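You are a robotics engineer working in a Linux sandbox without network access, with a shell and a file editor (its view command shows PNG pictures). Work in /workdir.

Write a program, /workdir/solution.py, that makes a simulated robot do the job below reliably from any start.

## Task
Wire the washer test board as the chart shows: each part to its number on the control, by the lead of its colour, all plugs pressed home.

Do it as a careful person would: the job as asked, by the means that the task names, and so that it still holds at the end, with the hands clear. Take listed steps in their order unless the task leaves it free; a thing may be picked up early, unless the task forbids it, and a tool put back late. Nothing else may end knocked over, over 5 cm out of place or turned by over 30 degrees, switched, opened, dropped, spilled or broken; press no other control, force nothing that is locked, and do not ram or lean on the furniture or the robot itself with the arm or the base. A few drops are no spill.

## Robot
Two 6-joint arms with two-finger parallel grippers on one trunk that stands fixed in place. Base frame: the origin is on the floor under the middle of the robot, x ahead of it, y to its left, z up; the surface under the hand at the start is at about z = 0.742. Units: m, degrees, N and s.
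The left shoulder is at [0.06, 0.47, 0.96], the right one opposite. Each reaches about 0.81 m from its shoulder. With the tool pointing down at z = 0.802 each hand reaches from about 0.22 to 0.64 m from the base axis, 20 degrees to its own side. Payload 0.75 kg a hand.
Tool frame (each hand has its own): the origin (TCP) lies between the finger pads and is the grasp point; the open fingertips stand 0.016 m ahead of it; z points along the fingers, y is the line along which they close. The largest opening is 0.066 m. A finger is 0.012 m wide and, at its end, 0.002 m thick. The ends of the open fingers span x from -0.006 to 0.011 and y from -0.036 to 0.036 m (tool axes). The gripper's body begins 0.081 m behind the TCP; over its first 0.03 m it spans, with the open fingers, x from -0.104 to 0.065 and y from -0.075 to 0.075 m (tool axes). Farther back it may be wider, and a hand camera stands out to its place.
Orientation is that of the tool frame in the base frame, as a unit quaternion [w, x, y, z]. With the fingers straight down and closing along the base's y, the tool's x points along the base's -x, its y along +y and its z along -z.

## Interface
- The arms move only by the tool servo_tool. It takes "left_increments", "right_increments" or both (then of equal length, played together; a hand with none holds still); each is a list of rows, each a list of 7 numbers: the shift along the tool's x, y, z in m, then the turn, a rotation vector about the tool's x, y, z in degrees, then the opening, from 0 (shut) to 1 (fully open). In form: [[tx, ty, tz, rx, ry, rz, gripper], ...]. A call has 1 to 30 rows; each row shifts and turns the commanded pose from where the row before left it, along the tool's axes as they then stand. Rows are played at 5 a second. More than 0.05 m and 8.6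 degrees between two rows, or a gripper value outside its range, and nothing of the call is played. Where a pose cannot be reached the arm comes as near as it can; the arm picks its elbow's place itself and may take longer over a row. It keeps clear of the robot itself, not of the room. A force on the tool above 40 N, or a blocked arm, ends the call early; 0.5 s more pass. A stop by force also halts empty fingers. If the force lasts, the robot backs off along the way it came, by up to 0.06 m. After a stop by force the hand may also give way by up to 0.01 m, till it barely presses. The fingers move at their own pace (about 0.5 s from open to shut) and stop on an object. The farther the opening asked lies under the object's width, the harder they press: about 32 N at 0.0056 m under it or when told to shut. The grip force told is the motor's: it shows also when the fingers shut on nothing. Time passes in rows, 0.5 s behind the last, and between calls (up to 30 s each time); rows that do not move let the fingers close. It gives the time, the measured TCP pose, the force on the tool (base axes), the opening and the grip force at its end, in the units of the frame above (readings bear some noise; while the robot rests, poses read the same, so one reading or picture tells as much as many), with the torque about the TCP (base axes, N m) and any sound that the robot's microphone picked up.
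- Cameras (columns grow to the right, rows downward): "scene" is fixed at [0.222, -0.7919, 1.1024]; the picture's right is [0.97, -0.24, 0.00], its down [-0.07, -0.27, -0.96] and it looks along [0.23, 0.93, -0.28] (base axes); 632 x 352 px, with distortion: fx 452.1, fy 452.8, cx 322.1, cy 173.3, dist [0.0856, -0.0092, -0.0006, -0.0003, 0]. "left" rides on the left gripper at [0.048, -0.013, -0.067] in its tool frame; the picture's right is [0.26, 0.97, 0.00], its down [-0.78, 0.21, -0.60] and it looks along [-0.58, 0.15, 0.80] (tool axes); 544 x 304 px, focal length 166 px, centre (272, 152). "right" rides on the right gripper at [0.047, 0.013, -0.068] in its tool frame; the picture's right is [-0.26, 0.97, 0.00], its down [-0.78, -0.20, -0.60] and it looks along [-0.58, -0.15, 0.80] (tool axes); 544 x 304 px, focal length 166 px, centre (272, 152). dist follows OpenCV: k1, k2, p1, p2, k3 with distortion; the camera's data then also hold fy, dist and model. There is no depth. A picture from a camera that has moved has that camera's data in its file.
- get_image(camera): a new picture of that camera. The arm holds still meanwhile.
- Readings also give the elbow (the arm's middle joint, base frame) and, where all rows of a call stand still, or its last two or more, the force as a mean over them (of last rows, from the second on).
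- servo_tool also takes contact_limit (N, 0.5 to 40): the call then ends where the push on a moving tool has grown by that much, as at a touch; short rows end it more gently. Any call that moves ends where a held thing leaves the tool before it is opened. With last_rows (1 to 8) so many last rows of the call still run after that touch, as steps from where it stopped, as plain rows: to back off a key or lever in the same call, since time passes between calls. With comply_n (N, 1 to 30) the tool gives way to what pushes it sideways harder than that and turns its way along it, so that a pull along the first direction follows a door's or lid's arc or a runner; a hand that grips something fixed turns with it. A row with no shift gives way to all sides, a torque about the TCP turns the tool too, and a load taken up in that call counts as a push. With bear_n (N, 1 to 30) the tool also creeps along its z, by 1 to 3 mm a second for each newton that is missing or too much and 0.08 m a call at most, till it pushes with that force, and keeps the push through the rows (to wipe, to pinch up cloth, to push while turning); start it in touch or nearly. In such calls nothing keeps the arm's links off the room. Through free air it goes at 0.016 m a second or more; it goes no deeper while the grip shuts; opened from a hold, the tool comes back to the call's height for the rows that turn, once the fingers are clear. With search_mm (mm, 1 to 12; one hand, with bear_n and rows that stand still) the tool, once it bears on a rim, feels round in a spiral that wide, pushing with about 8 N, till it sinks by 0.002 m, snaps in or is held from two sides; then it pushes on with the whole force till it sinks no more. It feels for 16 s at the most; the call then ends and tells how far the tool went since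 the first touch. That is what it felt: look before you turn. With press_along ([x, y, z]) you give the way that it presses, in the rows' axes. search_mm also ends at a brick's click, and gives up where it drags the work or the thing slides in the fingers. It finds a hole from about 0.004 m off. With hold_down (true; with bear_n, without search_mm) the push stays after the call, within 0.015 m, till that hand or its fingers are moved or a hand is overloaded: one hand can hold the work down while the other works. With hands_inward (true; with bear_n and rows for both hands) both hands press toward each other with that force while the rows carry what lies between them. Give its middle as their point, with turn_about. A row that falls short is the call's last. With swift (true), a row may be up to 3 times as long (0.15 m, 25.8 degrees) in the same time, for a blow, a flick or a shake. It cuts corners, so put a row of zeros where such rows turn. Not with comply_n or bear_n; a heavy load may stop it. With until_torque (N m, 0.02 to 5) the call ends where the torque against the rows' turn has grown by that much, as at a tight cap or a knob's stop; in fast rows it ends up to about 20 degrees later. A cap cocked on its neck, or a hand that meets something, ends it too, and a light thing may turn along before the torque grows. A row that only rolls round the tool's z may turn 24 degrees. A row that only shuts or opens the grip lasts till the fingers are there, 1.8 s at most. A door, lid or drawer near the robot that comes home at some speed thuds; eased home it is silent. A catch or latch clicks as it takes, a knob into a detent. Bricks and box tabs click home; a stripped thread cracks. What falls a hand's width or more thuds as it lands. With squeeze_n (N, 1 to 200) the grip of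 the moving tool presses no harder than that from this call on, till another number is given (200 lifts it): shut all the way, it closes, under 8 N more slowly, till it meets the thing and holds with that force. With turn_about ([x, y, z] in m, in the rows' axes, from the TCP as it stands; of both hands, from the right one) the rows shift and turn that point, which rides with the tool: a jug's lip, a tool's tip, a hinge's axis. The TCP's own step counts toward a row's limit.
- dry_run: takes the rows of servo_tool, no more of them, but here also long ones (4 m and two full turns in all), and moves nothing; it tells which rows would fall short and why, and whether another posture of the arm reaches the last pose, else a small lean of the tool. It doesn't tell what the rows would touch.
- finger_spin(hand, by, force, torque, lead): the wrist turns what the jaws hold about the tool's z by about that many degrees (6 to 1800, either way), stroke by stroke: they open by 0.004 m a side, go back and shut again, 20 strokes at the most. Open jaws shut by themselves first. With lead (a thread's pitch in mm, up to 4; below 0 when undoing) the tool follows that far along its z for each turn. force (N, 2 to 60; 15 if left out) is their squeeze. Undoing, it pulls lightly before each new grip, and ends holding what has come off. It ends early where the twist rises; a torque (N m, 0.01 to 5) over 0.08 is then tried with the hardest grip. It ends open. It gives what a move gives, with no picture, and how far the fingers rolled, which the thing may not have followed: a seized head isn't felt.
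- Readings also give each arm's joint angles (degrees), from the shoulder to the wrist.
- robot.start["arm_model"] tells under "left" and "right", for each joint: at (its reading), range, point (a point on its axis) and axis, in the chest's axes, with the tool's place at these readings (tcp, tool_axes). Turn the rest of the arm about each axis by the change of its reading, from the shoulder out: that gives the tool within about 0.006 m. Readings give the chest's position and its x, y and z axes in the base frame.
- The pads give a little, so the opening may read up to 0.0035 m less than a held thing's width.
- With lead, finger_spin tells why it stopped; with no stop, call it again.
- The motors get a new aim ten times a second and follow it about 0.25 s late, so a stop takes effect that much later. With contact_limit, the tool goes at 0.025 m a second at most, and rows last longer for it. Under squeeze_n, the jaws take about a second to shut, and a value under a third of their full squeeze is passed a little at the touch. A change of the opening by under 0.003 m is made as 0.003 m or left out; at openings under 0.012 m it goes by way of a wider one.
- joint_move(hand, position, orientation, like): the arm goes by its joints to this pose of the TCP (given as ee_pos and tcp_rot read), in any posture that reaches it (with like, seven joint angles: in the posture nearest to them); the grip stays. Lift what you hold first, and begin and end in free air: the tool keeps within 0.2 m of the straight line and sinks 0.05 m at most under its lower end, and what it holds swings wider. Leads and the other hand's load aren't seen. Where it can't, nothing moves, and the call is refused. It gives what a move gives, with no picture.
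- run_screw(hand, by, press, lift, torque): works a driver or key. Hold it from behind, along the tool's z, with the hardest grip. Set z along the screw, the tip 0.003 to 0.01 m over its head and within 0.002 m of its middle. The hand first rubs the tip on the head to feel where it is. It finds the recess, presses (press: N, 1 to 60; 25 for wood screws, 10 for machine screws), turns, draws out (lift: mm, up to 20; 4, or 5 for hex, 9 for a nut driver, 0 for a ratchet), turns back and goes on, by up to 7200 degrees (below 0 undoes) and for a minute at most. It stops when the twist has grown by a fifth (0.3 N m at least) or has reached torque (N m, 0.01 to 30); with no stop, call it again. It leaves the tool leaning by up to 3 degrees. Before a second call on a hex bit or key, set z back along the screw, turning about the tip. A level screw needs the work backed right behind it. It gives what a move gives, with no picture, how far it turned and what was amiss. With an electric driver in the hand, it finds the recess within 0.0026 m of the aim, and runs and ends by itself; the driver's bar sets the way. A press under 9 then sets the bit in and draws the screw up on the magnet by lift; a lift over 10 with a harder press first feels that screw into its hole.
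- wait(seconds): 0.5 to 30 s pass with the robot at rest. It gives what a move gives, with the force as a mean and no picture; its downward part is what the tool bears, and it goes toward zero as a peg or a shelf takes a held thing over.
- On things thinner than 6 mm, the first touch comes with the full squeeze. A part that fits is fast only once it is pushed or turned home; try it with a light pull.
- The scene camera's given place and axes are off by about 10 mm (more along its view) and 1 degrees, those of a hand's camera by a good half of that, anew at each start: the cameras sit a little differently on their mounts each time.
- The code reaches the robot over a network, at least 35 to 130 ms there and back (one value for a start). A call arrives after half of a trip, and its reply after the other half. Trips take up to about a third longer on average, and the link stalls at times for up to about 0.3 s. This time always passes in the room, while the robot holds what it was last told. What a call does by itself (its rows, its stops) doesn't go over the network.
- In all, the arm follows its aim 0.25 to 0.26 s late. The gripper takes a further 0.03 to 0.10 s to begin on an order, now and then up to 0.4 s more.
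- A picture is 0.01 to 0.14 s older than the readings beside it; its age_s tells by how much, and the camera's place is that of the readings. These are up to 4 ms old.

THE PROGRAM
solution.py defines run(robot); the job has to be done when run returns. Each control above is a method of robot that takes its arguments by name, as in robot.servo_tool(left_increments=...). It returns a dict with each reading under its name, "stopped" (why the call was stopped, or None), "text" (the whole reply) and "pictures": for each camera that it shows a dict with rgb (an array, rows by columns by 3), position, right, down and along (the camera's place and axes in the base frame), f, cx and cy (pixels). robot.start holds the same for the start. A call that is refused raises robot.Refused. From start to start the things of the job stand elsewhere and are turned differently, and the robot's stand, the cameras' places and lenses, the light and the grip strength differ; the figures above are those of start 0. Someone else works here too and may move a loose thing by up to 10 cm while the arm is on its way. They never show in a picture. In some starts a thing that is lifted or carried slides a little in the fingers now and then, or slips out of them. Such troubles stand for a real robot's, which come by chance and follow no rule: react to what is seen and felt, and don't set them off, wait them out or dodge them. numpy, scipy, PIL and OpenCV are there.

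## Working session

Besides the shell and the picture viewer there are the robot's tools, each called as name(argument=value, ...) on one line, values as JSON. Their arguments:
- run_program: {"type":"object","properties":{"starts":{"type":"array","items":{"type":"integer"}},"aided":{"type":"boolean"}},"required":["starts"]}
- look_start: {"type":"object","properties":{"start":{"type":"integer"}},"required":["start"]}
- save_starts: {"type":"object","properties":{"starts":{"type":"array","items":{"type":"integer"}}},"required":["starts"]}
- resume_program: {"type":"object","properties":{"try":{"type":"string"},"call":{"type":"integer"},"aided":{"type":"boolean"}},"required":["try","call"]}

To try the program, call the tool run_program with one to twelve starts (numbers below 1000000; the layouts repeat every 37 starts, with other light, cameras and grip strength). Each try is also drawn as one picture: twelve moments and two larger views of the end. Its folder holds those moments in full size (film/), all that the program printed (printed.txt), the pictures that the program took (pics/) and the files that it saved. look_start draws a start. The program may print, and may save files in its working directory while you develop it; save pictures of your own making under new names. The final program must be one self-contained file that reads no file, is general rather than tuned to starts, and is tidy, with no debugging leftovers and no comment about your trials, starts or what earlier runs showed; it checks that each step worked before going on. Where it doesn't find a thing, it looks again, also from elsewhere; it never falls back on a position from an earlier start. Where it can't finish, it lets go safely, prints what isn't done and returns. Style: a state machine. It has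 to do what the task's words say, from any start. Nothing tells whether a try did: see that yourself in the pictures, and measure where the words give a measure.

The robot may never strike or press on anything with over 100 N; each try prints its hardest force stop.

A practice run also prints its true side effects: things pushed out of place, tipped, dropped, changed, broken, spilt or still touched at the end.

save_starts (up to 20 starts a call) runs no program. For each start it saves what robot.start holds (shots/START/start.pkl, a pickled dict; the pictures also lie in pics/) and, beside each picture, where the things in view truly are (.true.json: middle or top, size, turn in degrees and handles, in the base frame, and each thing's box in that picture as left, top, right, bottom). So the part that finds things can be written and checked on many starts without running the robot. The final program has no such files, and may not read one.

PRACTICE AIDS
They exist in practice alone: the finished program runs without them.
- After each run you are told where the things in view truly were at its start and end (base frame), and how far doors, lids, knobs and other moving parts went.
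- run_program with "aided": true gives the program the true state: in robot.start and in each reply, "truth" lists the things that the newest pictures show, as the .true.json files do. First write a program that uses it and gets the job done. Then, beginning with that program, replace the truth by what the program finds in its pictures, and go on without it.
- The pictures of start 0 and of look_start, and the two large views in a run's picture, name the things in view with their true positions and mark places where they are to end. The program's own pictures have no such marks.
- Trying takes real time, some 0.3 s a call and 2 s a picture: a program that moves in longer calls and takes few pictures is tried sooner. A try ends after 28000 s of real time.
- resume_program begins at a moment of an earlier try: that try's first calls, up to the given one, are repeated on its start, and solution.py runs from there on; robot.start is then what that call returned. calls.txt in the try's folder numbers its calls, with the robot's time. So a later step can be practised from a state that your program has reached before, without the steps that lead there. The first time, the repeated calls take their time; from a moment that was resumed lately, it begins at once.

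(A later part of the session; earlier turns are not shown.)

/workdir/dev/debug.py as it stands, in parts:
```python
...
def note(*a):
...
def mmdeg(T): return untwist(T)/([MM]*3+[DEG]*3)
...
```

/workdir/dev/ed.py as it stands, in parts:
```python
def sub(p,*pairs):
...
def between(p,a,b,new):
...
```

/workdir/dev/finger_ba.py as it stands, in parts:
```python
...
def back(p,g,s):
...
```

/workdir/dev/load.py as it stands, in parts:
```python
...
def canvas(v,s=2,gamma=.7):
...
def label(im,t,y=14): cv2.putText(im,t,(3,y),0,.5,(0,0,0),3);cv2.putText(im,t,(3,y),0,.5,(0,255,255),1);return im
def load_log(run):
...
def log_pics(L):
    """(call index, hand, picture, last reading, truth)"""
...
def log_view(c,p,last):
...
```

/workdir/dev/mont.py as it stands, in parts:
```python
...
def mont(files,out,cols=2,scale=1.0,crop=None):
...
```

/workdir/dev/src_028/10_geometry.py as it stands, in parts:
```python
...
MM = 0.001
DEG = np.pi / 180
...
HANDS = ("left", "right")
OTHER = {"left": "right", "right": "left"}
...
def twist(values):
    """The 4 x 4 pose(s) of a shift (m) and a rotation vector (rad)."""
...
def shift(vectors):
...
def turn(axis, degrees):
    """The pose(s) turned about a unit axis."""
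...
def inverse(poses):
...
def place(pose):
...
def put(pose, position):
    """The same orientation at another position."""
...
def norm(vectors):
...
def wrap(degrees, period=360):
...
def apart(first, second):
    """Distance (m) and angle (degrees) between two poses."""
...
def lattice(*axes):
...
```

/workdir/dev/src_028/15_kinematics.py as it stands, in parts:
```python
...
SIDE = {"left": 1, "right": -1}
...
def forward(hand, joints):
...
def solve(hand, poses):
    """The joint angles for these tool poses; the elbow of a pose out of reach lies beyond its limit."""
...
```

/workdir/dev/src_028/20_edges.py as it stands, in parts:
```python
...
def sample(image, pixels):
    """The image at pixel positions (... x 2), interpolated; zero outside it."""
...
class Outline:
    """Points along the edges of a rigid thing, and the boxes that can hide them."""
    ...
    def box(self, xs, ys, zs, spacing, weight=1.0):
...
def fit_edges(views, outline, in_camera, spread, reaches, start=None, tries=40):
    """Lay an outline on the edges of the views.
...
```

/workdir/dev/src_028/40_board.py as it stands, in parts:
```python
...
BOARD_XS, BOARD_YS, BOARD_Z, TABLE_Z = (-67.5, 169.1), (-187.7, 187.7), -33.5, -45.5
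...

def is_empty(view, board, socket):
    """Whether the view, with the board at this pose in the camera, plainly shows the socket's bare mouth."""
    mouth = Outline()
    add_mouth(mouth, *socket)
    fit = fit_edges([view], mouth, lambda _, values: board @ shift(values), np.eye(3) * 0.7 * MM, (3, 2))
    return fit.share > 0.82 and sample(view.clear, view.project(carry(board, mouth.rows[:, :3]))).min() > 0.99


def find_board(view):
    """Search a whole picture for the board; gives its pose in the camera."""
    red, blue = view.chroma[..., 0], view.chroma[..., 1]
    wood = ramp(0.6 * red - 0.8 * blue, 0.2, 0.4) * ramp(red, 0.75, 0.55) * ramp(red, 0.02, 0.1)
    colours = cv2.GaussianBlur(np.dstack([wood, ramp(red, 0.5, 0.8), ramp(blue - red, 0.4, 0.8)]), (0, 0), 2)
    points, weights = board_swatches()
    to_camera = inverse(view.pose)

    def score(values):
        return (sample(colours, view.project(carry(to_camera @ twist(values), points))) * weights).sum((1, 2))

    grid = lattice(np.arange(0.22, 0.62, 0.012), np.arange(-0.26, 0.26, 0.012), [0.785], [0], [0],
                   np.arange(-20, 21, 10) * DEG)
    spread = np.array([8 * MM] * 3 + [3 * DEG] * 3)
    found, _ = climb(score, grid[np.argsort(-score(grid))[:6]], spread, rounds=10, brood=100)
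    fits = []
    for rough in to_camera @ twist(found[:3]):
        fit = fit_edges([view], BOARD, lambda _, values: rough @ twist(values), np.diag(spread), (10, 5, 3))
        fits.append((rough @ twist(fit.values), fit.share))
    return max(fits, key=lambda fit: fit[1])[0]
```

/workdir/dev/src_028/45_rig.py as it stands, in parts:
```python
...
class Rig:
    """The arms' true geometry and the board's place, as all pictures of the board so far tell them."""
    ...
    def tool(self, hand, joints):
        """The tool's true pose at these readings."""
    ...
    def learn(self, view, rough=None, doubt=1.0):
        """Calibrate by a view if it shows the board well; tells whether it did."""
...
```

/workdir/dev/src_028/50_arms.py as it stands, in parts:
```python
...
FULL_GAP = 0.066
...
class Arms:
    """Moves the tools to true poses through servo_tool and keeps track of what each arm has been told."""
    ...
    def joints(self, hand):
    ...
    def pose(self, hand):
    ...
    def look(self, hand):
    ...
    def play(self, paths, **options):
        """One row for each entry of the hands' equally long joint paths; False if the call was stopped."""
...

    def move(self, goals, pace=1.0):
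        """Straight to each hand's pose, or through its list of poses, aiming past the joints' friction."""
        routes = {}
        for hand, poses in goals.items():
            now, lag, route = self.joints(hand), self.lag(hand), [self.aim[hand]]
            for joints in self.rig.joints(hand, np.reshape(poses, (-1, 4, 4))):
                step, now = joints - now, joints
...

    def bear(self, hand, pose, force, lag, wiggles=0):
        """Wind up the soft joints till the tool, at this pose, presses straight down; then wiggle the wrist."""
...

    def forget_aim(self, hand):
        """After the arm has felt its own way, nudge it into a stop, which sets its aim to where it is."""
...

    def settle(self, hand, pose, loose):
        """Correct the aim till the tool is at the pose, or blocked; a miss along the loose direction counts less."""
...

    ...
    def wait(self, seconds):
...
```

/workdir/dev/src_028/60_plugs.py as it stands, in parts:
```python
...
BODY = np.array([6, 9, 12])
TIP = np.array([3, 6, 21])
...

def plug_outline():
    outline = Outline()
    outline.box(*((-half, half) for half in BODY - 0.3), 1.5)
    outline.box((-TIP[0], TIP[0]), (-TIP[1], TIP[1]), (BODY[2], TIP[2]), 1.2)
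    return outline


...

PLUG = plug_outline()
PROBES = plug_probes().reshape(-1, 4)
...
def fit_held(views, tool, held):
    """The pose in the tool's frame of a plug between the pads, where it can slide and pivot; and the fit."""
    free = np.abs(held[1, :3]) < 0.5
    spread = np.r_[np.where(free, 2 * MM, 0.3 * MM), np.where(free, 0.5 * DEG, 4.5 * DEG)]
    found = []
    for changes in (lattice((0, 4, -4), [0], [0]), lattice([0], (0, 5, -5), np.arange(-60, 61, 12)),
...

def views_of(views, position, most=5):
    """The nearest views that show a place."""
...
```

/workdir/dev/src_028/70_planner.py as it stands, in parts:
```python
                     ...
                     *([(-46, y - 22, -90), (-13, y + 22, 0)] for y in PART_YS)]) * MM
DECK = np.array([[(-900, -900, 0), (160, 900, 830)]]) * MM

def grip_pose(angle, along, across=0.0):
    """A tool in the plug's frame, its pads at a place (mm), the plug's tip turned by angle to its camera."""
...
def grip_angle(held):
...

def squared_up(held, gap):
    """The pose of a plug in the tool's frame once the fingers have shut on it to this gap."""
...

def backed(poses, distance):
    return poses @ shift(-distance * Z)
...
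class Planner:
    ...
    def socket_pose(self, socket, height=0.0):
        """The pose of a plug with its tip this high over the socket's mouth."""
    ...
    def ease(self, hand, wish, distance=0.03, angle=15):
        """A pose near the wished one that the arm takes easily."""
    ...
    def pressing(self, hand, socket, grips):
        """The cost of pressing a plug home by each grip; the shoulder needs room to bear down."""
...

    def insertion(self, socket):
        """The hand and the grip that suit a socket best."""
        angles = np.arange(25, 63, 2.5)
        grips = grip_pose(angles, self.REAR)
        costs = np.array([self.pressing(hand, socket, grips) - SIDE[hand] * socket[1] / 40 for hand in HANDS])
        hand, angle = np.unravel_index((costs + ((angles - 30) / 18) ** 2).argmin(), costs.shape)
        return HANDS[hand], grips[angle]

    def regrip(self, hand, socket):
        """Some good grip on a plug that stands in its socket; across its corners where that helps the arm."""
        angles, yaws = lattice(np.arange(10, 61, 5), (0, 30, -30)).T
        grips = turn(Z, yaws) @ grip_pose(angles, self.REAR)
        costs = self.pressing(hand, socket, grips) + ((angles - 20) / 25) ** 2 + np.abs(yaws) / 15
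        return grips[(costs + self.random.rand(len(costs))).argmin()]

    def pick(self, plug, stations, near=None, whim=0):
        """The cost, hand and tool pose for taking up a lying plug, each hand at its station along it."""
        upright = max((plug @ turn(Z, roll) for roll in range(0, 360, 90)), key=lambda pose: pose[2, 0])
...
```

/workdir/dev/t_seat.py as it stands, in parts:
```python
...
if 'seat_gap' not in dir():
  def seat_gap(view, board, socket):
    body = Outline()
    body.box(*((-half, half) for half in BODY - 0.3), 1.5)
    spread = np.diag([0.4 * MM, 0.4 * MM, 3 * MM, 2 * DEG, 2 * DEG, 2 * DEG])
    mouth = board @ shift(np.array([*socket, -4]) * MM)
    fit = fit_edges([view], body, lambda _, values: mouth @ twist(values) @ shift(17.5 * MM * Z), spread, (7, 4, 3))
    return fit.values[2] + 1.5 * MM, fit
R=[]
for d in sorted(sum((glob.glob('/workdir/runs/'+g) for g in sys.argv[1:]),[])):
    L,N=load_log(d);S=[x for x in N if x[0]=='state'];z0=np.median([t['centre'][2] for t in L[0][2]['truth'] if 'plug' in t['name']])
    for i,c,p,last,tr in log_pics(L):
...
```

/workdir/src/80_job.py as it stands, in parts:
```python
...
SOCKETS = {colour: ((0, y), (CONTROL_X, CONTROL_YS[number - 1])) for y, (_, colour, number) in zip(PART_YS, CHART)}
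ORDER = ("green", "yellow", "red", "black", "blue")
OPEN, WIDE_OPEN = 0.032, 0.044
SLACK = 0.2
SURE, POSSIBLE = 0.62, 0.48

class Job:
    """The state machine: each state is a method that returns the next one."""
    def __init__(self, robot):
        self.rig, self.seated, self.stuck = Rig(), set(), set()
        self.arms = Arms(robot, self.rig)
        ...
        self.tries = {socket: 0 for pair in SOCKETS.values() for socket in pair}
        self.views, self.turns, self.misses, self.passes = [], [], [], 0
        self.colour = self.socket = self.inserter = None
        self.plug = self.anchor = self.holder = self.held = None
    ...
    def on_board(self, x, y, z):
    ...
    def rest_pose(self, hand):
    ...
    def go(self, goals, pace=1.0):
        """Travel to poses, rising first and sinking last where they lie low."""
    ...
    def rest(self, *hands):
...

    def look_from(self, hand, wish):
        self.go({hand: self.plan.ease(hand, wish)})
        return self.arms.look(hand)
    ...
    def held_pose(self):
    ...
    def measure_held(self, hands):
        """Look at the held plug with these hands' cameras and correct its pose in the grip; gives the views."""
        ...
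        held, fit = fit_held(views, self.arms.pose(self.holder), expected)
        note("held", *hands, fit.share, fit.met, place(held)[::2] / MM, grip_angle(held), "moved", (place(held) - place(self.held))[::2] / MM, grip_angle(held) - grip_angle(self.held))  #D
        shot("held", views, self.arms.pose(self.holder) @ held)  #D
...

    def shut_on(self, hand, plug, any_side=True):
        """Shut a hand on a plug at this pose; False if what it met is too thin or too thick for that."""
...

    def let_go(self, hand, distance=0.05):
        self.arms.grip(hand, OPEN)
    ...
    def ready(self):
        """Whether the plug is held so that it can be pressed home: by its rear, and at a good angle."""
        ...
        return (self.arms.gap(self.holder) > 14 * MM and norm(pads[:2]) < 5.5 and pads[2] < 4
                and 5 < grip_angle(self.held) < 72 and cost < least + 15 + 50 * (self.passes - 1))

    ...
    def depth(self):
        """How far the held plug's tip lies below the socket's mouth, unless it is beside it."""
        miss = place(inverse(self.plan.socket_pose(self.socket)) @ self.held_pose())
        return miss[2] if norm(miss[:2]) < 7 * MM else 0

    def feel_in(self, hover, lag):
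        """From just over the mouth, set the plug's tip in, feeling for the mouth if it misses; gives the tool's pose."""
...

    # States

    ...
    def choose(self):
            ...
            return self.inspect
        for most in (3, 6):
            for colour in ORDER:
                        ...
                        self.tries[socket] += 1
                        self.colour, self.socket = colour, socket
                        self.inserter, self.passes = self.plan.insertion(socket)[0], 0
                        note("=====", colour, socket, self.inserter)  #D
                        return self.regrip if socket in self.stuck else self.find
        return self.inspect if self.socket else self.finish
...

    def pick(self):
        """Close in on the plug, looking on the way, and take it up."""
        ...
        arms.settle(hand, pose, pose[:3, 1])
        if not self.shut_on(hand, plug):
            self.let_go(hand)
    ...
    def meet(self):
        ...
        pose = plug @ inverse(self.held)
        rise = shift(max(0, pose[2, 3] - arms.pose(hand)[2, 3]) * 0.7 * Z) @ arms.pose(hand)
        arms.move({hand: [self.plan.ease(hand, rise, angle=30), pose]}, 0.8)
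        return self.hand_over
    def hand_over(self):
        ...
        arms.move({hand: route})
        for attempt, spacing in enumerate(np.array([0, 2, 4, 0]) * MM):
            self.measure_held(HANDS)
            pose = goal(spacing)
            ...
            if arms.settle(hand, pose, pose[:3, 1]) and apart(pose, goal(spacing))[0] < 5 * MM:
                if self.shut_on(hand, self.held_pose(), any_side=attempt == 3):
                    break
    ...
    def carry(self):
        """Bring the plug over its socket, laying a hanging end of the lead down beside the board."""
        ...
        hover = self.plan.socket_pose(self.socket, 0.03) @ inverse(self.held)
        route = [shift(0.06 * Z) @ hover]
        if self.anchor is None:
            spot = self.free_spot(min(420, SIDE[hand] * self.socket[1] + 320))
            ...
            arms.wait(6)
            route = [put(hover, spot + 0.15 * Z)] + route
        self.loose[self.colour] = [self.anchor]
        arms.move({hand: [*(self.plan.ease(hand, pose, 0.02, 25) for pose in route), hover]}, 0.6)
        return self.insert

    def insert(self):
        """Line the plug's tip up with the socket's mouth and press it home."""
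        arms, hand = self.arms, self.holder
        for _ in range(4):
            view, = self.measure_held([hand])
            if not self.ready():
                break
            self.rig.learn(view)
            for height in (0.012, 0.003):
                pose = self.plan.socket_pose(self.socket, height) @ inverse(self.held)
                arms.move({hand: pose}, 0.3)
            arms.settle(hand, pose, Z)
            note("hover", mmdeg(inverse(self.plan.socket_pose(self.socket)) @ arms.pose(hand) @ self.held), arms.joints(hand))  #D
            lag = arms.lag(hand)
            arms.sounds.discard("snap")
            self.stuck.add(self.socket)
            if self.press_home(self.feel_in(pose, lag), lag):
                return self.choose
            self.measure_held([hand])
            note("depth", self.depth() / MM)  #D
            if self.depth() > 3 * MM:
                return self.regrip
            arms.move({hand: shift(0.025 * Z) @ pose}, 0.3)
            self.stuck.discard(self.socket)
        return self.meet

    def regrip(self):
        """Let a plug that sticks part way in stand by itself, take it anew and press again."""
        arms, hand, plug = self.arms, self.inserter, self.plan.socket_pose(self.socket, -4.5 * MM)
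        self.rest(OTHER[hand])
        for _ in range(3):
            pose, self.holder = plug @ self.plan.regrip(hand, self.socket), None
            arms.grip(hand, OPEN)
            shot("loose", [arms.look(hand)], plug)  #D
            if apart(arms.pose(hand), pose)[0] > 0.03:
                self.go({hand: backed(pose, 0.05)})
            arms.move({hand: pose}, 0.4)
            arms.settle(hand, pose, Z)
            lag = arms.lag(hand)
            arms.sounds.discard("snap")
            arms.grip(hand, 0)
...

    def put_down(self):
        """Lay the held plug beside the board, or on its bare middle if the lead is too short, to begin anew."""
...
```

```bash
cd /workdir && python3 - <<'E'
import pickle,glob,re,collections
C=collections.Counter()
for d in glob.glob('runs/02[0289]_*'):
    L,N=pickle.load(open(d+'/log.pkl','rb'))
    for n,k,o in L:
        for l in o.get('text','').splitlines():
            if not re.match(r'(left|right)_|time|chest|picture|image',l): C[re.sub(r'-?[0-9.]+','N',l).replace('left','H').replace('right','H')[:260]+str('bear_n' in k)]+=1
for k,v in C.most_common(22): print(v,k)
E
python3 dev/tr.py 029_start59 1400 1452 | cut -c1-110 | grep -v STOP | head -24
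```

```text
13430 H joints allow a turn about the tool's z of: [N, N]False
5737 takenFalse
2926 stops so far: N, the hardest at N NFalse
294 H joints allow a turn about the tool's z of: [N, N]True
184 heard: snapFalse
144 the H tool went since the first touch: [N, N, N]True
116 stopped in row N (H hand): the force on the tool changed by as much as was asked; the commanded pose now lies on the row's line, as far along as the tool gotFalse
62 stopped in row N (H hand): it sank and bears again, or is held from two sides; the commanded pose is now the measured oneTrue
60 stops so far: N, the hardest at N NTrue
51 heard: snapTrue
47 stopped in row N (H hand): the force on the tool passed its limit at N N (the readings are from after the stop); the commanded pose is now the measured oneFalse
45 H hand out of reach, approached as far as the arm can: row N (row N: joint N at its end (N is at the shoulder); short by N m and N degrees)True
12 stopped in row N (H hand): the held thing H the tool; the commanded pose is now the measured oneFalse
10 H hand out of reach, approached as far as the arm can: row N (row N: joint N at its end (N is at the shoulder); short by N m and N degrees)False
4 heard: thudFalse
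3 stopped in row N (H hand): the arm was blocked; the commanded pose is now the measured oneFalse
3 heard: popFalse
3 stopped in row N (H hand): the force on the tool passed its limit at N N (the readings are from after the stop); the commanded pose is now the measured oneTrue
1 H hand out of reach, approached as far as the arm can: row N (row N: the arm would meet the other arm; short by N m and N degrees)False
1400 t2466 held left right 0.687 122 [7.5 14.4] 62 moved [0.6 0.7] 2.25
1404 t2478 held right 0.571 56.1 [6.8 15.7] 60.4 moved [-0.7 1.3] -1.63
1409 t2484 hover [1.2 -0.1 -2.6 -0.0 0.2 0.3] [53 67 43 -66 45 90]
1410 t2486 pressed 2 False [-0.1 2.4 -0.3 -0.5 -0.3 -0.1] [-7.7 -9.1 5.5]
1411 t2487 pressed 9 False [-0.1 2.5 -0.2 -0.4 -0.6 -0.2] [-3.3 -2.4 11.9]
1412 t2490 pressed 9 False [-0.4 3.0 -0.2 -0.3 -0.7 -0.5] [-5.8 -7.5 13.2]
1414 t2509 pressed 9 search False [-3.3 0.0 1.6 -1.0 -2.8 0.7] [3.2 -2.2 8.3]
1416 t2510 held right 0.561 69 [6.3 13.3] 73.8 moved [-0.5 -2.3] 13.4
1418 t2512 held right 0.538 66.4 [6.4 13.0] 74.9 moved [0.0 -0.3] 1.08
1418 t2512 depth -0.0029
1420 t2514 held right 0.559 69.7 [7.0 12.3] 76.2 moved [0.7 -0.8] 1.32
1420 t2514 meet 2.09 [-7.8 -122 226] [0.9 -0.0 0.5] 0.202 [37 30 65 38 65 119] [37 31 86 92 52 66] [33 27 80 6
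1421 t2518 MISHAP meet stopped in row 9 (right hand): the force on the tool passed its limit at 40 N (the read
1421 t2518 meet 2.21 [21 -98 228] [0.7 -0.0 0.7] 0.201 [33 36 66 65 60 98] [33 34 88 105 59 55] [32 37 75 90 6
1422 t2520 MISHAP meet stopped in row 9 (right hand): the arm was blocked is now the measured one
1422 t2520 meet 2.15 [-8.5 -90 232] [0.6 -0.4 0.7] 0.203 [33 35 72 75 64 111] [33 31 90 97 61 83] [34 34 85 10
1423 t2523 MISHAP meet stopped in row 5 (right hand): the force on the tool passed its limit at 40 N (the read
1423 t2523 no handover
1424 t2525 MISHAP put_down stopped in row 7 (right hand): the force on the tool passed its limit at 40 N (the 
1424 t2525 no handover
1425 t2528 MISHAP put_down stopped in row 6 (right hand): the force on the tool passed its limit at 40 N (the 
1425 t2528 no handover
1426 t2530 MISHAP put_down stopped in row 5 (right hand): the force on the tool passed its limit at 47 N (the 
1426 t2530 no handover
```

```bash
cd /workdir && cat > /tmp/e.py <<'E'
exec(open('/workdir/dev/ed.py').read())
between('50_arms.py','    def forget_aim(','    def settle(','''    def search(self, hand):
        """Let the arm feel for a hole below the tool. If it finds none, a nudge into a stop brings its aim back."""
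        aim, down = forward(hand, self.aim[hand]), -self.pose(hand)[2, :3]
        if self.play({hand: [self.aim[hand]] * 4}, bear_n=9, search_mm=4, press_along=down.tolist()):
            self.play({hand: [solve(hand, shift(-3 * MM * Z) @ aim)]}, contact_limit=0.5)
            self.aim[hand] = solve(hand, put(aim, self.reply[hand + "_ee_pos"]))

''')
sub('60_plugs.py',('''    free = np.abs(held[1, :3]) < 0.5
    spread = np.r_[np.where(free, 2 * MM, 0.3 * MM), np.where(free, 0.5 * DEG, 4.5 * DEG)]
''','''    closing = np.abs(held[1, :3])
    spread = np.r_[(2 - 1.7 * closing ** 2) * MM, (0.5 + 4 * closing + 4 * closing[:2].min() * Z) * DEG]
'''),
('''def plug_outline():
    outline = Outline()
    outline.box(*((-half, half) for half in BODY - 0.3), 1.5)
    outline.box((-TIP[0], TIP[0]), (-TIP[1], TIP[1]), (BODY[2], TIP[2]), 1.2)
''','''def plug_outline(with_tip):
    outline = Outline()
    outline.box(*((-half, half) for half in BODY - 0.3), 1.5)
    if with_tip:
        outline.box((-TIP[0], TIP[0]), (-TIP[1], TIP[1]), (BODY[2], TIP[2]), 1.2)
'''),
("PLUG = plug_outline()","PLUG, PLUG_BODY = plug_outline(True), plug_outline(False)"),
('''def views_of(''','''def seat_gap(view, board, socket):
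    """How far a plug stands above its home in this socket; None if the view does not show one there."""
    pivot = inverse(view.pose) @ board @ shift(np.array([*socket, -4]) * MM)
    spread = np.diag([0.4 * MM, 0.4 * MM, 3 * MM] + [2 * DEG] * 3)
    fit = fit_edges([view], PLUG_BODY, lambda _, values: pivot @ twist(values) @ shift(17.5 * MM * Z), spread, (7, 4, 3))
    note("seat", socket, fit.values[2] / MM + 1.5, fit.share)  #D
    return fit.values[2] + 1.5 * MM if fit.share > 0.42 else None


def views_of('''))
sub('40_board.py',('''def find_board(''','''def is_crossed(view, board, socket):
    """Whether something coloured or black, such as a lead, lies where a plug in this socket would sit."""
    points = lattice(np.arange(-8, 8.5), np.arange(-10, 10.5), [1])
    points = points[(np.abs(points[:, :2]) > [6.5, 8.5]).any(1)] + [*socket, 0]
    pixels = view.pixels(carry(board, points * MM))
    pixels = pixels[sample(view.clear, pixels) > 0.99]
    if not len(pixels):
        return False
    light, chroma = sample(view.light, pixels), sample(view.chroma, pixels)
    return np.mean((norm(chroma) > 0.4) | (light < np.percentile(light, 80) - 1)) > 0.04


def find_board('''))
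E
python3 /tmp/e.py; cat > /tmp/t.py <<'E'
exec(open('/workdir/dev/load.py').read())
import re
ims=[];n=0
for d in sorted(glob.glob('runs/02[89]_*')):
    if d.endswith('59'): continue
    L,N=load_log(d);S=[x for x in N if x[0]=='state'];P={i:(c,p,last) for i,c,p,last,_ in log_pics(L)}
    T=open(d+'/trace.txt').read().splitlines()
    for k,l in enumerate(T):
        if ' hover ' not in l: continue
        i=max(j for j in P if j<int(l.split()[0]));st=pickle.loads([x for x in S if x[2]<i][-1][3]);rig=Rig();vars(rig).update(st['rig']);so=st['job']['socket']
        v=log_view(*P[i]);v.pose=rig.tool(v.hand,v.joints)@rig.mount[v.hand];c=is_crossed(v,rig.board,so)
        dep=[]
        for m in T[k+1:]:
            if ' hover ' in m or '=====' in m: break
            if 'pressed' in m: dep.append(np.array(re.findall(r'\[([^\]]*)\]',m)[0].split(),float))
        odd=dep[0][2]<-1.3 or norm(dep[0][:2])>3.5 or len(dep)>9;n+=1
        if c or odd:
            px=v.pixels(carry(rig.board,np.array([[*so,0]])*MM))[0];im=cv2.getRectSubPix(canvas(v,1),(70,70),tuple(map(float,px)))
            ims.append(label(cv2.resize(im,(160,160),interpolation=cv2.INTER_CUBIC),f'{d[14:]}:{i} {"C"*int(c)} {"odd"*int(odd)}'))
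print(n,len(ims));mont(ims,'view/a.png',8)
E
python3 /tmp/t.py
```

```text
137 34
```

View /workdir/view/a.png

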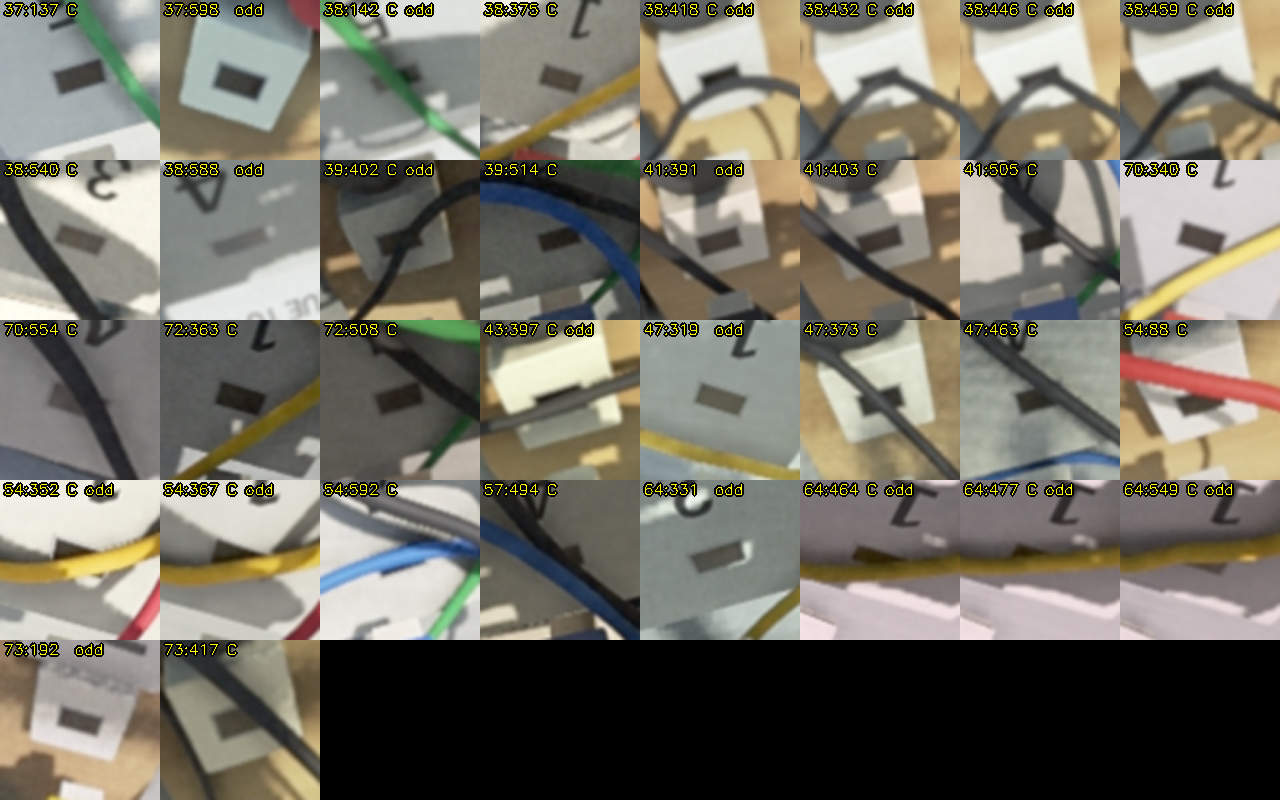

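```bash
cd /workdir && cat > /tmp/e.py <<'E'
exec(open('/workdir/dev/ed.py').read())
between('70_planner.py','def squared_up(','def backed(','''def grip_roll(held):
    return wrap(np.arctan2(held[1, 0], held[1, 1]) / DEG, 180)


def grip_kind(gap):
    """How shut fingers hold a plug, by the gap between them."""
    return (None, "narrow", "wide", "across", None)[np.digitize(gap / MM, (8, 14, 18.4, 22.5))]


def squared_up(held, gap):
    """The pose of a plug in the tool's frame once the fingers have shut on it to this gap."""
    roll = {"narrow": 90, "wide": 0}.get(grip_kind(gap), grip_roll(held))
    return shift(place(held) * [1, 0, 1]) @ turn(Y, grip_angle(held)) @ turn(Z, roll)


''')
between('70_planner.py','    def insertion(','    def pick(','''    def insertion(self, socket):
        """The hand and the grip that suit a socket best: across the plug's corners only for a far one."""
        angles, rolls = lattice(np.arange(25, 63, 2.5), (0, 32, -32)).T
        grips = turn(Z, rolls) @ grip_pose(angles, self.REAR)
        costs = np.array([self.pressing(hand, socket, grips) - SIDE[hand] * socket[1] / 40 for hand in HANDS])
        costs += ((angles - 30) / 18) ** 2 + ACROSS * (rolls != 0)
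        hand, grip = np.unravel_index(costs.argmin(), costs.shape)
        return HANDS[hand], grips[grip]

    def regrip(self, hand, socket):
        """Some good grip on a plug that stands in its socket."""
        angles, rolls = lattice(np.arange(15, 61, 5), (0, 32, -32)).T
        grips = turn(Z, rolls) @ grip_pose(angles, self.REAR)
        costs = self.pressing(hand, socket, grips) + ((angles - 25) / 25) ** 2 + 2 * (rolls != 0)
        return grips[(costs + self.random.rand(len(costs))).argmin()]

''')
sub('70_planner.py',("DECK = np","ACROSS = 4\nDECK = np"))
between('80_job.py','    def shut_on(','    def let_go(','''    def shut_on(self, hand, plug, kinds):
        """Shut a hand on a plug at this pose; False unless the gap tells of one of these kinds of grip."""
        held = inverse(self.arms.pose(hand)) @ plug
        self.arms.grip(hand, 0)
        note("shut", hand, self.arms.gap(hand) / MM, place(held) / MM, grip_angle(held), grip_roll(held))  #D
        if grip_kind(self.arms.gap(hand)) not in kinds:
            return False
        self.holder, self.held = hand, squared_up(held, self.arms.gap(hand))
        return True

''')
sub('80_job.py',
('"green", "yellow", "red", "black", "blue")\n','"green", "blue", "black", "red", "yellow")\n'),
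("self.rig, self.seated, self.stuck = Rig(), set(), set()","self.rig, self.seated, self.begun, self.snapped = Rig(), set(), set(), set()"),
("cost < least + 15 + 50 * (self.passes - 1))","cost < least + 8)"),
("grip_angle(held), \"moved\"","grip_angle(held), \"moved\", grip_roll(held)"),
("self.regrip if socket in self.stuck else","self.check if socket in self.begun else"),
("if not self.shut_on(hand, plug):",'if not self.shut_on(hand, plug, ("narrow", "wide")):'),
('''        for attempt, spacing in enumerate(np.array([0, 2, 4, 0]) * MM):
''','''        kinds = [("wide", "across", "narrow")[np.digitize(abs(grip_roll(inverse(grip))), (15, 75))]]
        for attempt, spacing in enumerate(np.array([1.5 * ("across" in kinds), 2, 4, 0]) * MM):
'''),
("any_side=attempt == 3)",'kinds if attempt < 3 else ("narrow", "wide"))'),
('''        route = [shift(0.06 * Z) @ hover]
''','''        route = []
'''),
('''            route = [put(hover, spot + 0.15 * Z)] + route
        self.loose[self.colour] = [self.anchor]
        arms.move({hand: [*(self.plan.ease(hand, pose, 0.02, 25) for pose in route), hover]}, 0.6)
''','''            route = [put(hover, spot + 0.15 * Z)]
        self.loose[self.colour] = [self.anchor]
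        span = place(hover) - self.anchor
        route.append(shift(max(0.06, np.sqrt(max(0, TAUT ** 2 - norm(span[:2]) ** 2)) - span[2]) * Z) @ hover)
        arms.move({hand: [self.plan.ease(hand, pose, 0.015, 25) for pose in route]}, 0.6)
        arms.wait(2)
        arms.move({hand: hover}, 0.4)
'''),
("SLACK = 0.2\n","SLACK, TAUT = 0.2, 0.22\n"),
('''        rise = shift(max(0, pose[2, 3] - arms.pose(hand)[2, 3]) * 0.7 * Z) @ arms.pose(hand)
''','''        way = place(pose - arms.pose(hand))
        rise = shift(max(0, way[2]) * 0.4 * Z + 0.3 * way) @ arms.pose(hand)
'''),
)
between('80_job.py','    def feel_in(','    # States','''    def sweep(self):
        """Run the plug's tip round the mouth, just over the rim, to push leads out of the way."""
        hand, pose = self.holder, self.plan.socket_pose(self.socket, 0.7 * MM) @ inverse(self.held)
        corners = np.array([(-7, -5, 0), (7, -5, 0), (7, 5, 0), (-8, 5, 0), (-8, -5, 0)]) * MM
        poses = shift(corners @ self.rig.board[:3, :3].T) @ pose
        for height in (0.012, 0.004):
            self.arms.move({hand: shift(height * Z) @ poses[0]}, 0.3)
        lag = self.arms.lag(hand)
        for pose in poses:
            self.arms.move({hand: pose}, 0.05, lag)
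            note("swept", mmdeg(inverse(self.plan.socket_pose(self.socket)) @ self.held_pose())[:3], np.array(self.arms.reply[hand + "_contact_force"]))  #D
        self.arms.move({hand: shift(0.012 * Z) @ pose}, 0.3, lag)

    def feel_in(self, pose, lag, wary):
        """Set the plug's tip into the mouth, feeling for it if need be; if wary, give up where it lands on a lead."""
        arms, hand = self.arms, self.holder
        for force, wiggles in ((2, 0), (9, 0), (9, 5)):
            if self.depth() < 3 * MM:
                arms.bear(hand, pose, force, lag, wiggles)
                note("pressed", force, "snap" in arms.sounds, mmdeg(inverse(self.plan.socket_pose(self.socket)) @ self.held_pose()), np.array(arms.reply[hand + "_contact_force"]))  #D
            if wary and self.depth() < -1.5 * MM:
                return pose
        if self.depth() > 2.3 * MM:
            return pose
        arms.bear(hand, pose, 0, lag)
        arms.search(hand)
        note("pressed", 9, "search", "snap" in arms.sounds, mmdeg(inverse(self.plan.socket_pose(self.socket)) @ self.held_pose()), np.array(arms.reply[hand + "_contact_force"]))  #D
        self.measure_held([hand])
        return shift(place((self.held_pose() - pose @ self.held) @ shift(TIP * Z * MM))) @ pose

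    def press(self, pose, lag, force, wiggles=5):
        """Press down on the held plug from the height that it has got to; a negative force pulls."""
        sunk = self.arms.pose(self.holder)[2, 3] - pose[2, 3] - 2 * MM * (force > 0)
        self.arms.bear(self.holder, shift(sunk * Z) @ pose, force, lag, wiggles)
        if wiggles: note("pressed", force, "snap" in self.arms.sounds, mmdeg(inverse(self.plan.socket_pose(self.socket)) @ self.held_pose()), np.array(self.arms.reply[self.holder + "_contact_force"]))  #D

    def press_home(self, pose, lag):
        """While the tip is in the mouth, press harder till the plug snaps, and once more; then ease off."""
        for force, depth in ((13, 0.8), (19, 1.8), (24, 2.5), (28, 2.5), (16, 2.5)):
            if "snap" not in self.arms.sounds and depth * MM < self.depth() < 11 * MM:
                self.press(pose, lag, force)
        if "snap" in self.arms.sounds:
            self.press(pose, lag, 18)
        self.press(pose, lag, -3, 0)
        if "snap" in self.arms.sounds:
            self.arms.sounds.remove("snap")
            self.snapped.add(self.socket)

    def pull_out(self, pose, lag):
        """Draw the held plug out of its socket again; False if it does not come."""
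        for force in (-10, -16, -22, -27):
            self.press(pose, lag, force)
            if self.depth() < 0:
                self.arms.move({self.holder: shift(0.03 * Z) @ pose}, 0.3, lag)
                self.arms.sounds.discard("pop")
                return True
        self.press(pose, lag, 3, 0)
        return False

''')
sub('80_job.py',("return miss[2] if norm(miss[:2]) < 7 * MM else 0","return miss[2] if norm(miss[:2]) < 6 * MM else -2 * MM"),
("miss = place(inverse(self.plan.socket_pose(self.socket)) @ self.held_pose())","miss = carry(inverse(self.plan.socket_pose(self.socket)) @ self.held_pose(), TIP * [Z] * MM)[0] - TIP * Z * MM"),
("lies below the socket's mouth, unless it is beside it.","lies below the socket's mouth; beside the mouth it counts as above it."))
between('80_job.py','    def insert(','    def put_down(','''    def insert(self):
        """Line the plug's tip up with the socket's mouth, clear of leads, and press it in."""
        arms, hand = self.arms, self.holder
        for attempt in range(4):
            view, = self.measure_held([hand])
            if not self.ready():
                break
            self.rig.learn(view)
            if self.fouled or is_crossed(view, self.rig.board, self.socket):
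                self.sweep()
                self.measure_held([hand])
            for height in (0.012, 0.003):
                hover = self.plan.socket_pose(self.socket, height) @ inverse(self.held)
                arms.move({hand: hover}, 0.3)
            arms.settle(hand, hover, Z)
            note("hover", mmdeg(inverse(self.plan.socket_pose(self.socket)) @ arms.pose(hand) @ self.held), arms.joints(hand))  #D
            lag = arms.lag(hand)
            self.begun.add(self.socket)
            self.snapped.discard(self.socket)
            pose = self.feel_in(shift(-6 * MM * Z) @ hover, lag, wary=attempt < 2)
            self.fouled = self.depth() < -1.5 * MM
            self.press_home(pose, lag)
            if self.socket not in self.snapped:
                self.measure_held([hand])
            if self.socket in self.snapped or self.depth() > 3 * MM:
                return self.check
            arms.move({hand: shift(0.025 * Z) @ hover}, 0.3, lag)
            self.begun.remove(self.socket)
        return self.meet

    def check(self):
        """Let the plug stand and see if it is home; else press anew, and pull it out if a lead is caught under it."""
        arms, hand, socket = self.arms, self.holder or self.inserter, self.socket
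        self.rest(OTHER[hand])
        for attempt in range(4):
            self.holder, grip = None, self.plan.regrip(hand, socket)
            arms.grip(hand, OPEN)
            if apart(arms.pose(hand), self.plan.socket_pose(socket) @ grip)[0] > 0.03:
                self.go({hand: backed(self.plan.socket_pose(socket) @ grip, 0.05)})
                arms.move({hand: backed(self.plan.socket_pose(socket) @ grip, 0.015)}, 0.4)
            gap = seat_gap(arms.look(hand), self.rig.board, socket)
            if gap is None:
                gap = 1.7 * MM if socket in self.snapped else 4.5 * MM
            if gap < (1.3 + 0.3 * attempt if socket in self.snapped else attempt - 2) * MM:
                self.seated.add(socket)
                break
            plug = self.plan.socket_pose(socket, gap - 9 * MM)
            arms.move({hand: plug @ grip}, 0.4)
            arms.settle(hand, plug @ grip, Z)
            lag = arms.lag(hand)
            if not self.shut_on(hand, plug, ("wide", "across")):
                self.loose[self.colour] = [place(plug)]
                break
            if attempt >= 3 - (socket in self.snapped) and self.pull_out(plug @ grip, lag):
                self.begun.remove(socket)
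                self.anchor, self.fouled = place(plug), True
                return self.insert
            self.press_home(plug @ grip, lag)
        else:
            self.let_go(hand)
            return self.choose
        self.begun.remove(socket)
        self.let_go(hand)
        return self.choose

    def inspect(self):
        """Look at each seated plug; one that is gone or has come up is taken in hand again."""
        self.arms.sounds.discard("pop")
        self.socket = None
        for hand in HANDS:
            self.rest(OTHER[hand])
            self.arms.opening[hand] = FULL_GAP
            for socket in sorted(self.seated):
                inserter, grip = self.plan.insertion(socket)
                if inserter == hand and self.tries[socket] < MOST_TRIES:
                    wish = backed(self.plan.socket_pose(socket, 0.02) @ grip, 0.035)
                    gaps = (seat_gap(self.look_from(hand, wish @ turn(X, lean), 0.003), self.rig.board, socket)
                            for lean in (0, 12, -12))
                    if not any(gap is not None and gap < (1 + 0.3 * self.tries[socket]) * MM for gap in gaps):
                        self.seated.remove(socket)
                        self.begun.add(socket)
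        note("inspected", len(self.seated))  #D
        return self.choose

    def recover(self):
        """After a mishap: clear the empty hands away, then go on with the held plug or look for it again."""
        self.mishaps += 1
        if self.holder and (self.socket in self.begun or self.mishaps > 2 or not self.arms.grips(self.holder)):
            fallen = place(self.arms.pose(self.holder)) * [1, 1, 0] + self.on_board(0, 0, TABLE_Z) * Z
            self.holder, self.loose[self.colour] = None, [fallen]
        for hand in HANDS:
            if hand != self.holder and apart(self.arms.pose(hand), self.rest_pose(hand))[0] > 0.05:
                self.let_go(hand, 0.08)
                self.rest(hand)
        return self.meet if self.holder else self.choose if self.colour else self.survey

''')
sub('80_job.py',
('''    def look_from(self, hand, wish):
        self.go({hand: self.plan.ease(hand, wish)})''','''    def look_from(self, hand, wish, leeway=0.03):
        self.go({hand: self.plan.ease(hand, wish, leeway)})'''),
("for most in (3, 6):","for most in (3, MOST_TRIES):"),
("SURE, POSSIBLE","MOST_TRIES = 6\nSURE, POSSIBLE"),
("self.views, self.turns, self.misses, self.passes = [], [], [], 0\n","self.views, self.turns, self.misses = [], [], []\n        self.passes, self.mishaps, self.fouled = 0, 0, False\n"),
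("""                        self.colour, self.socket = colour, socket
                        self.inserter, self.passes = self.plan.insertion(socket)[0], 0
""","""                        self.colour, self.socket, self.inserter = colour, socket, self.plan.insertion(socket)[0]
                        self.passes, self.mishaps, self.fouled = 0, 0, False
"""),
("if attempt >= 3 - (socket in self.snapped) and self.pull_out(plug @ grip, lag):\n","if attempt >= 3 - (socket in self.snapped) and self.passes < 5 and self.pull_out(plug @ grip, lag):\n                self.passes += 1\n"),
)
sub('50_arms.py',("def move(self, goals, pace=1.0):","def move(self, goals, pace=1.0, free_lag=None):"),
("now, lag, route = self.joints(hand), self.lag(hand), [self.aim[hand]]","now, lag, route = self.joints(hand), self.lag(hand) if free_lag is None else free_lag, [self.aim[hand]]"))
between('40_board.py','def is_empty(','def is_crossed(','')
E
python3 /tmp/e.py; cat > /tmp/m.py <<'E'
def _tail(job):
    o=job.arms.robot.get_image(camera='scene');B=inverse(job.rig.board)
    note('tail',*[(B@np.r_[t['centre'],1])[:3]/MM for t in o['truth'] if t['name'].startswith(job.colour)])
_play=Arms.play
def _p(s,paths,**k):
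    n=len(next(iter(paths.values())))
    for a in range(0,n,6):
        _play(s,{h:p[a:a+6] for h,p in paths.items()},**k);_tail(JOB)
    return True
def _w(s,t):
    for _ in range(int(t/2)): s.reply=s.robot.wait(seconds=1.8);_tail(JOB)
_c=Job.carry
def _cc(s):
    globals()['JOB']=s;Arms.play=_p;Arms.wait=_w;_tail(s);_c(s)
Job.carry=_cc
E
python3 - <<'E'
import pickle
L,N=pickle.load(open('/workdir/runs/029_start47/log.pkl','rb'));print([(n[1],n[2]) for n in N if n[0]=='state' and n[1]=='carry'])
E
python3 dev/build.py --debug --main /tmp/m.py --resume runs/029_start47 268
```

```text
[('carry', 87), ('carry', 139), ('carry', 186), ('carry', 228), ('carry', 267), ('carry', 316), ('carry', 368), ('carry', 418), ('carry', 458), ('carry', 540)]
resume state carry log index 267
1627 lines
```

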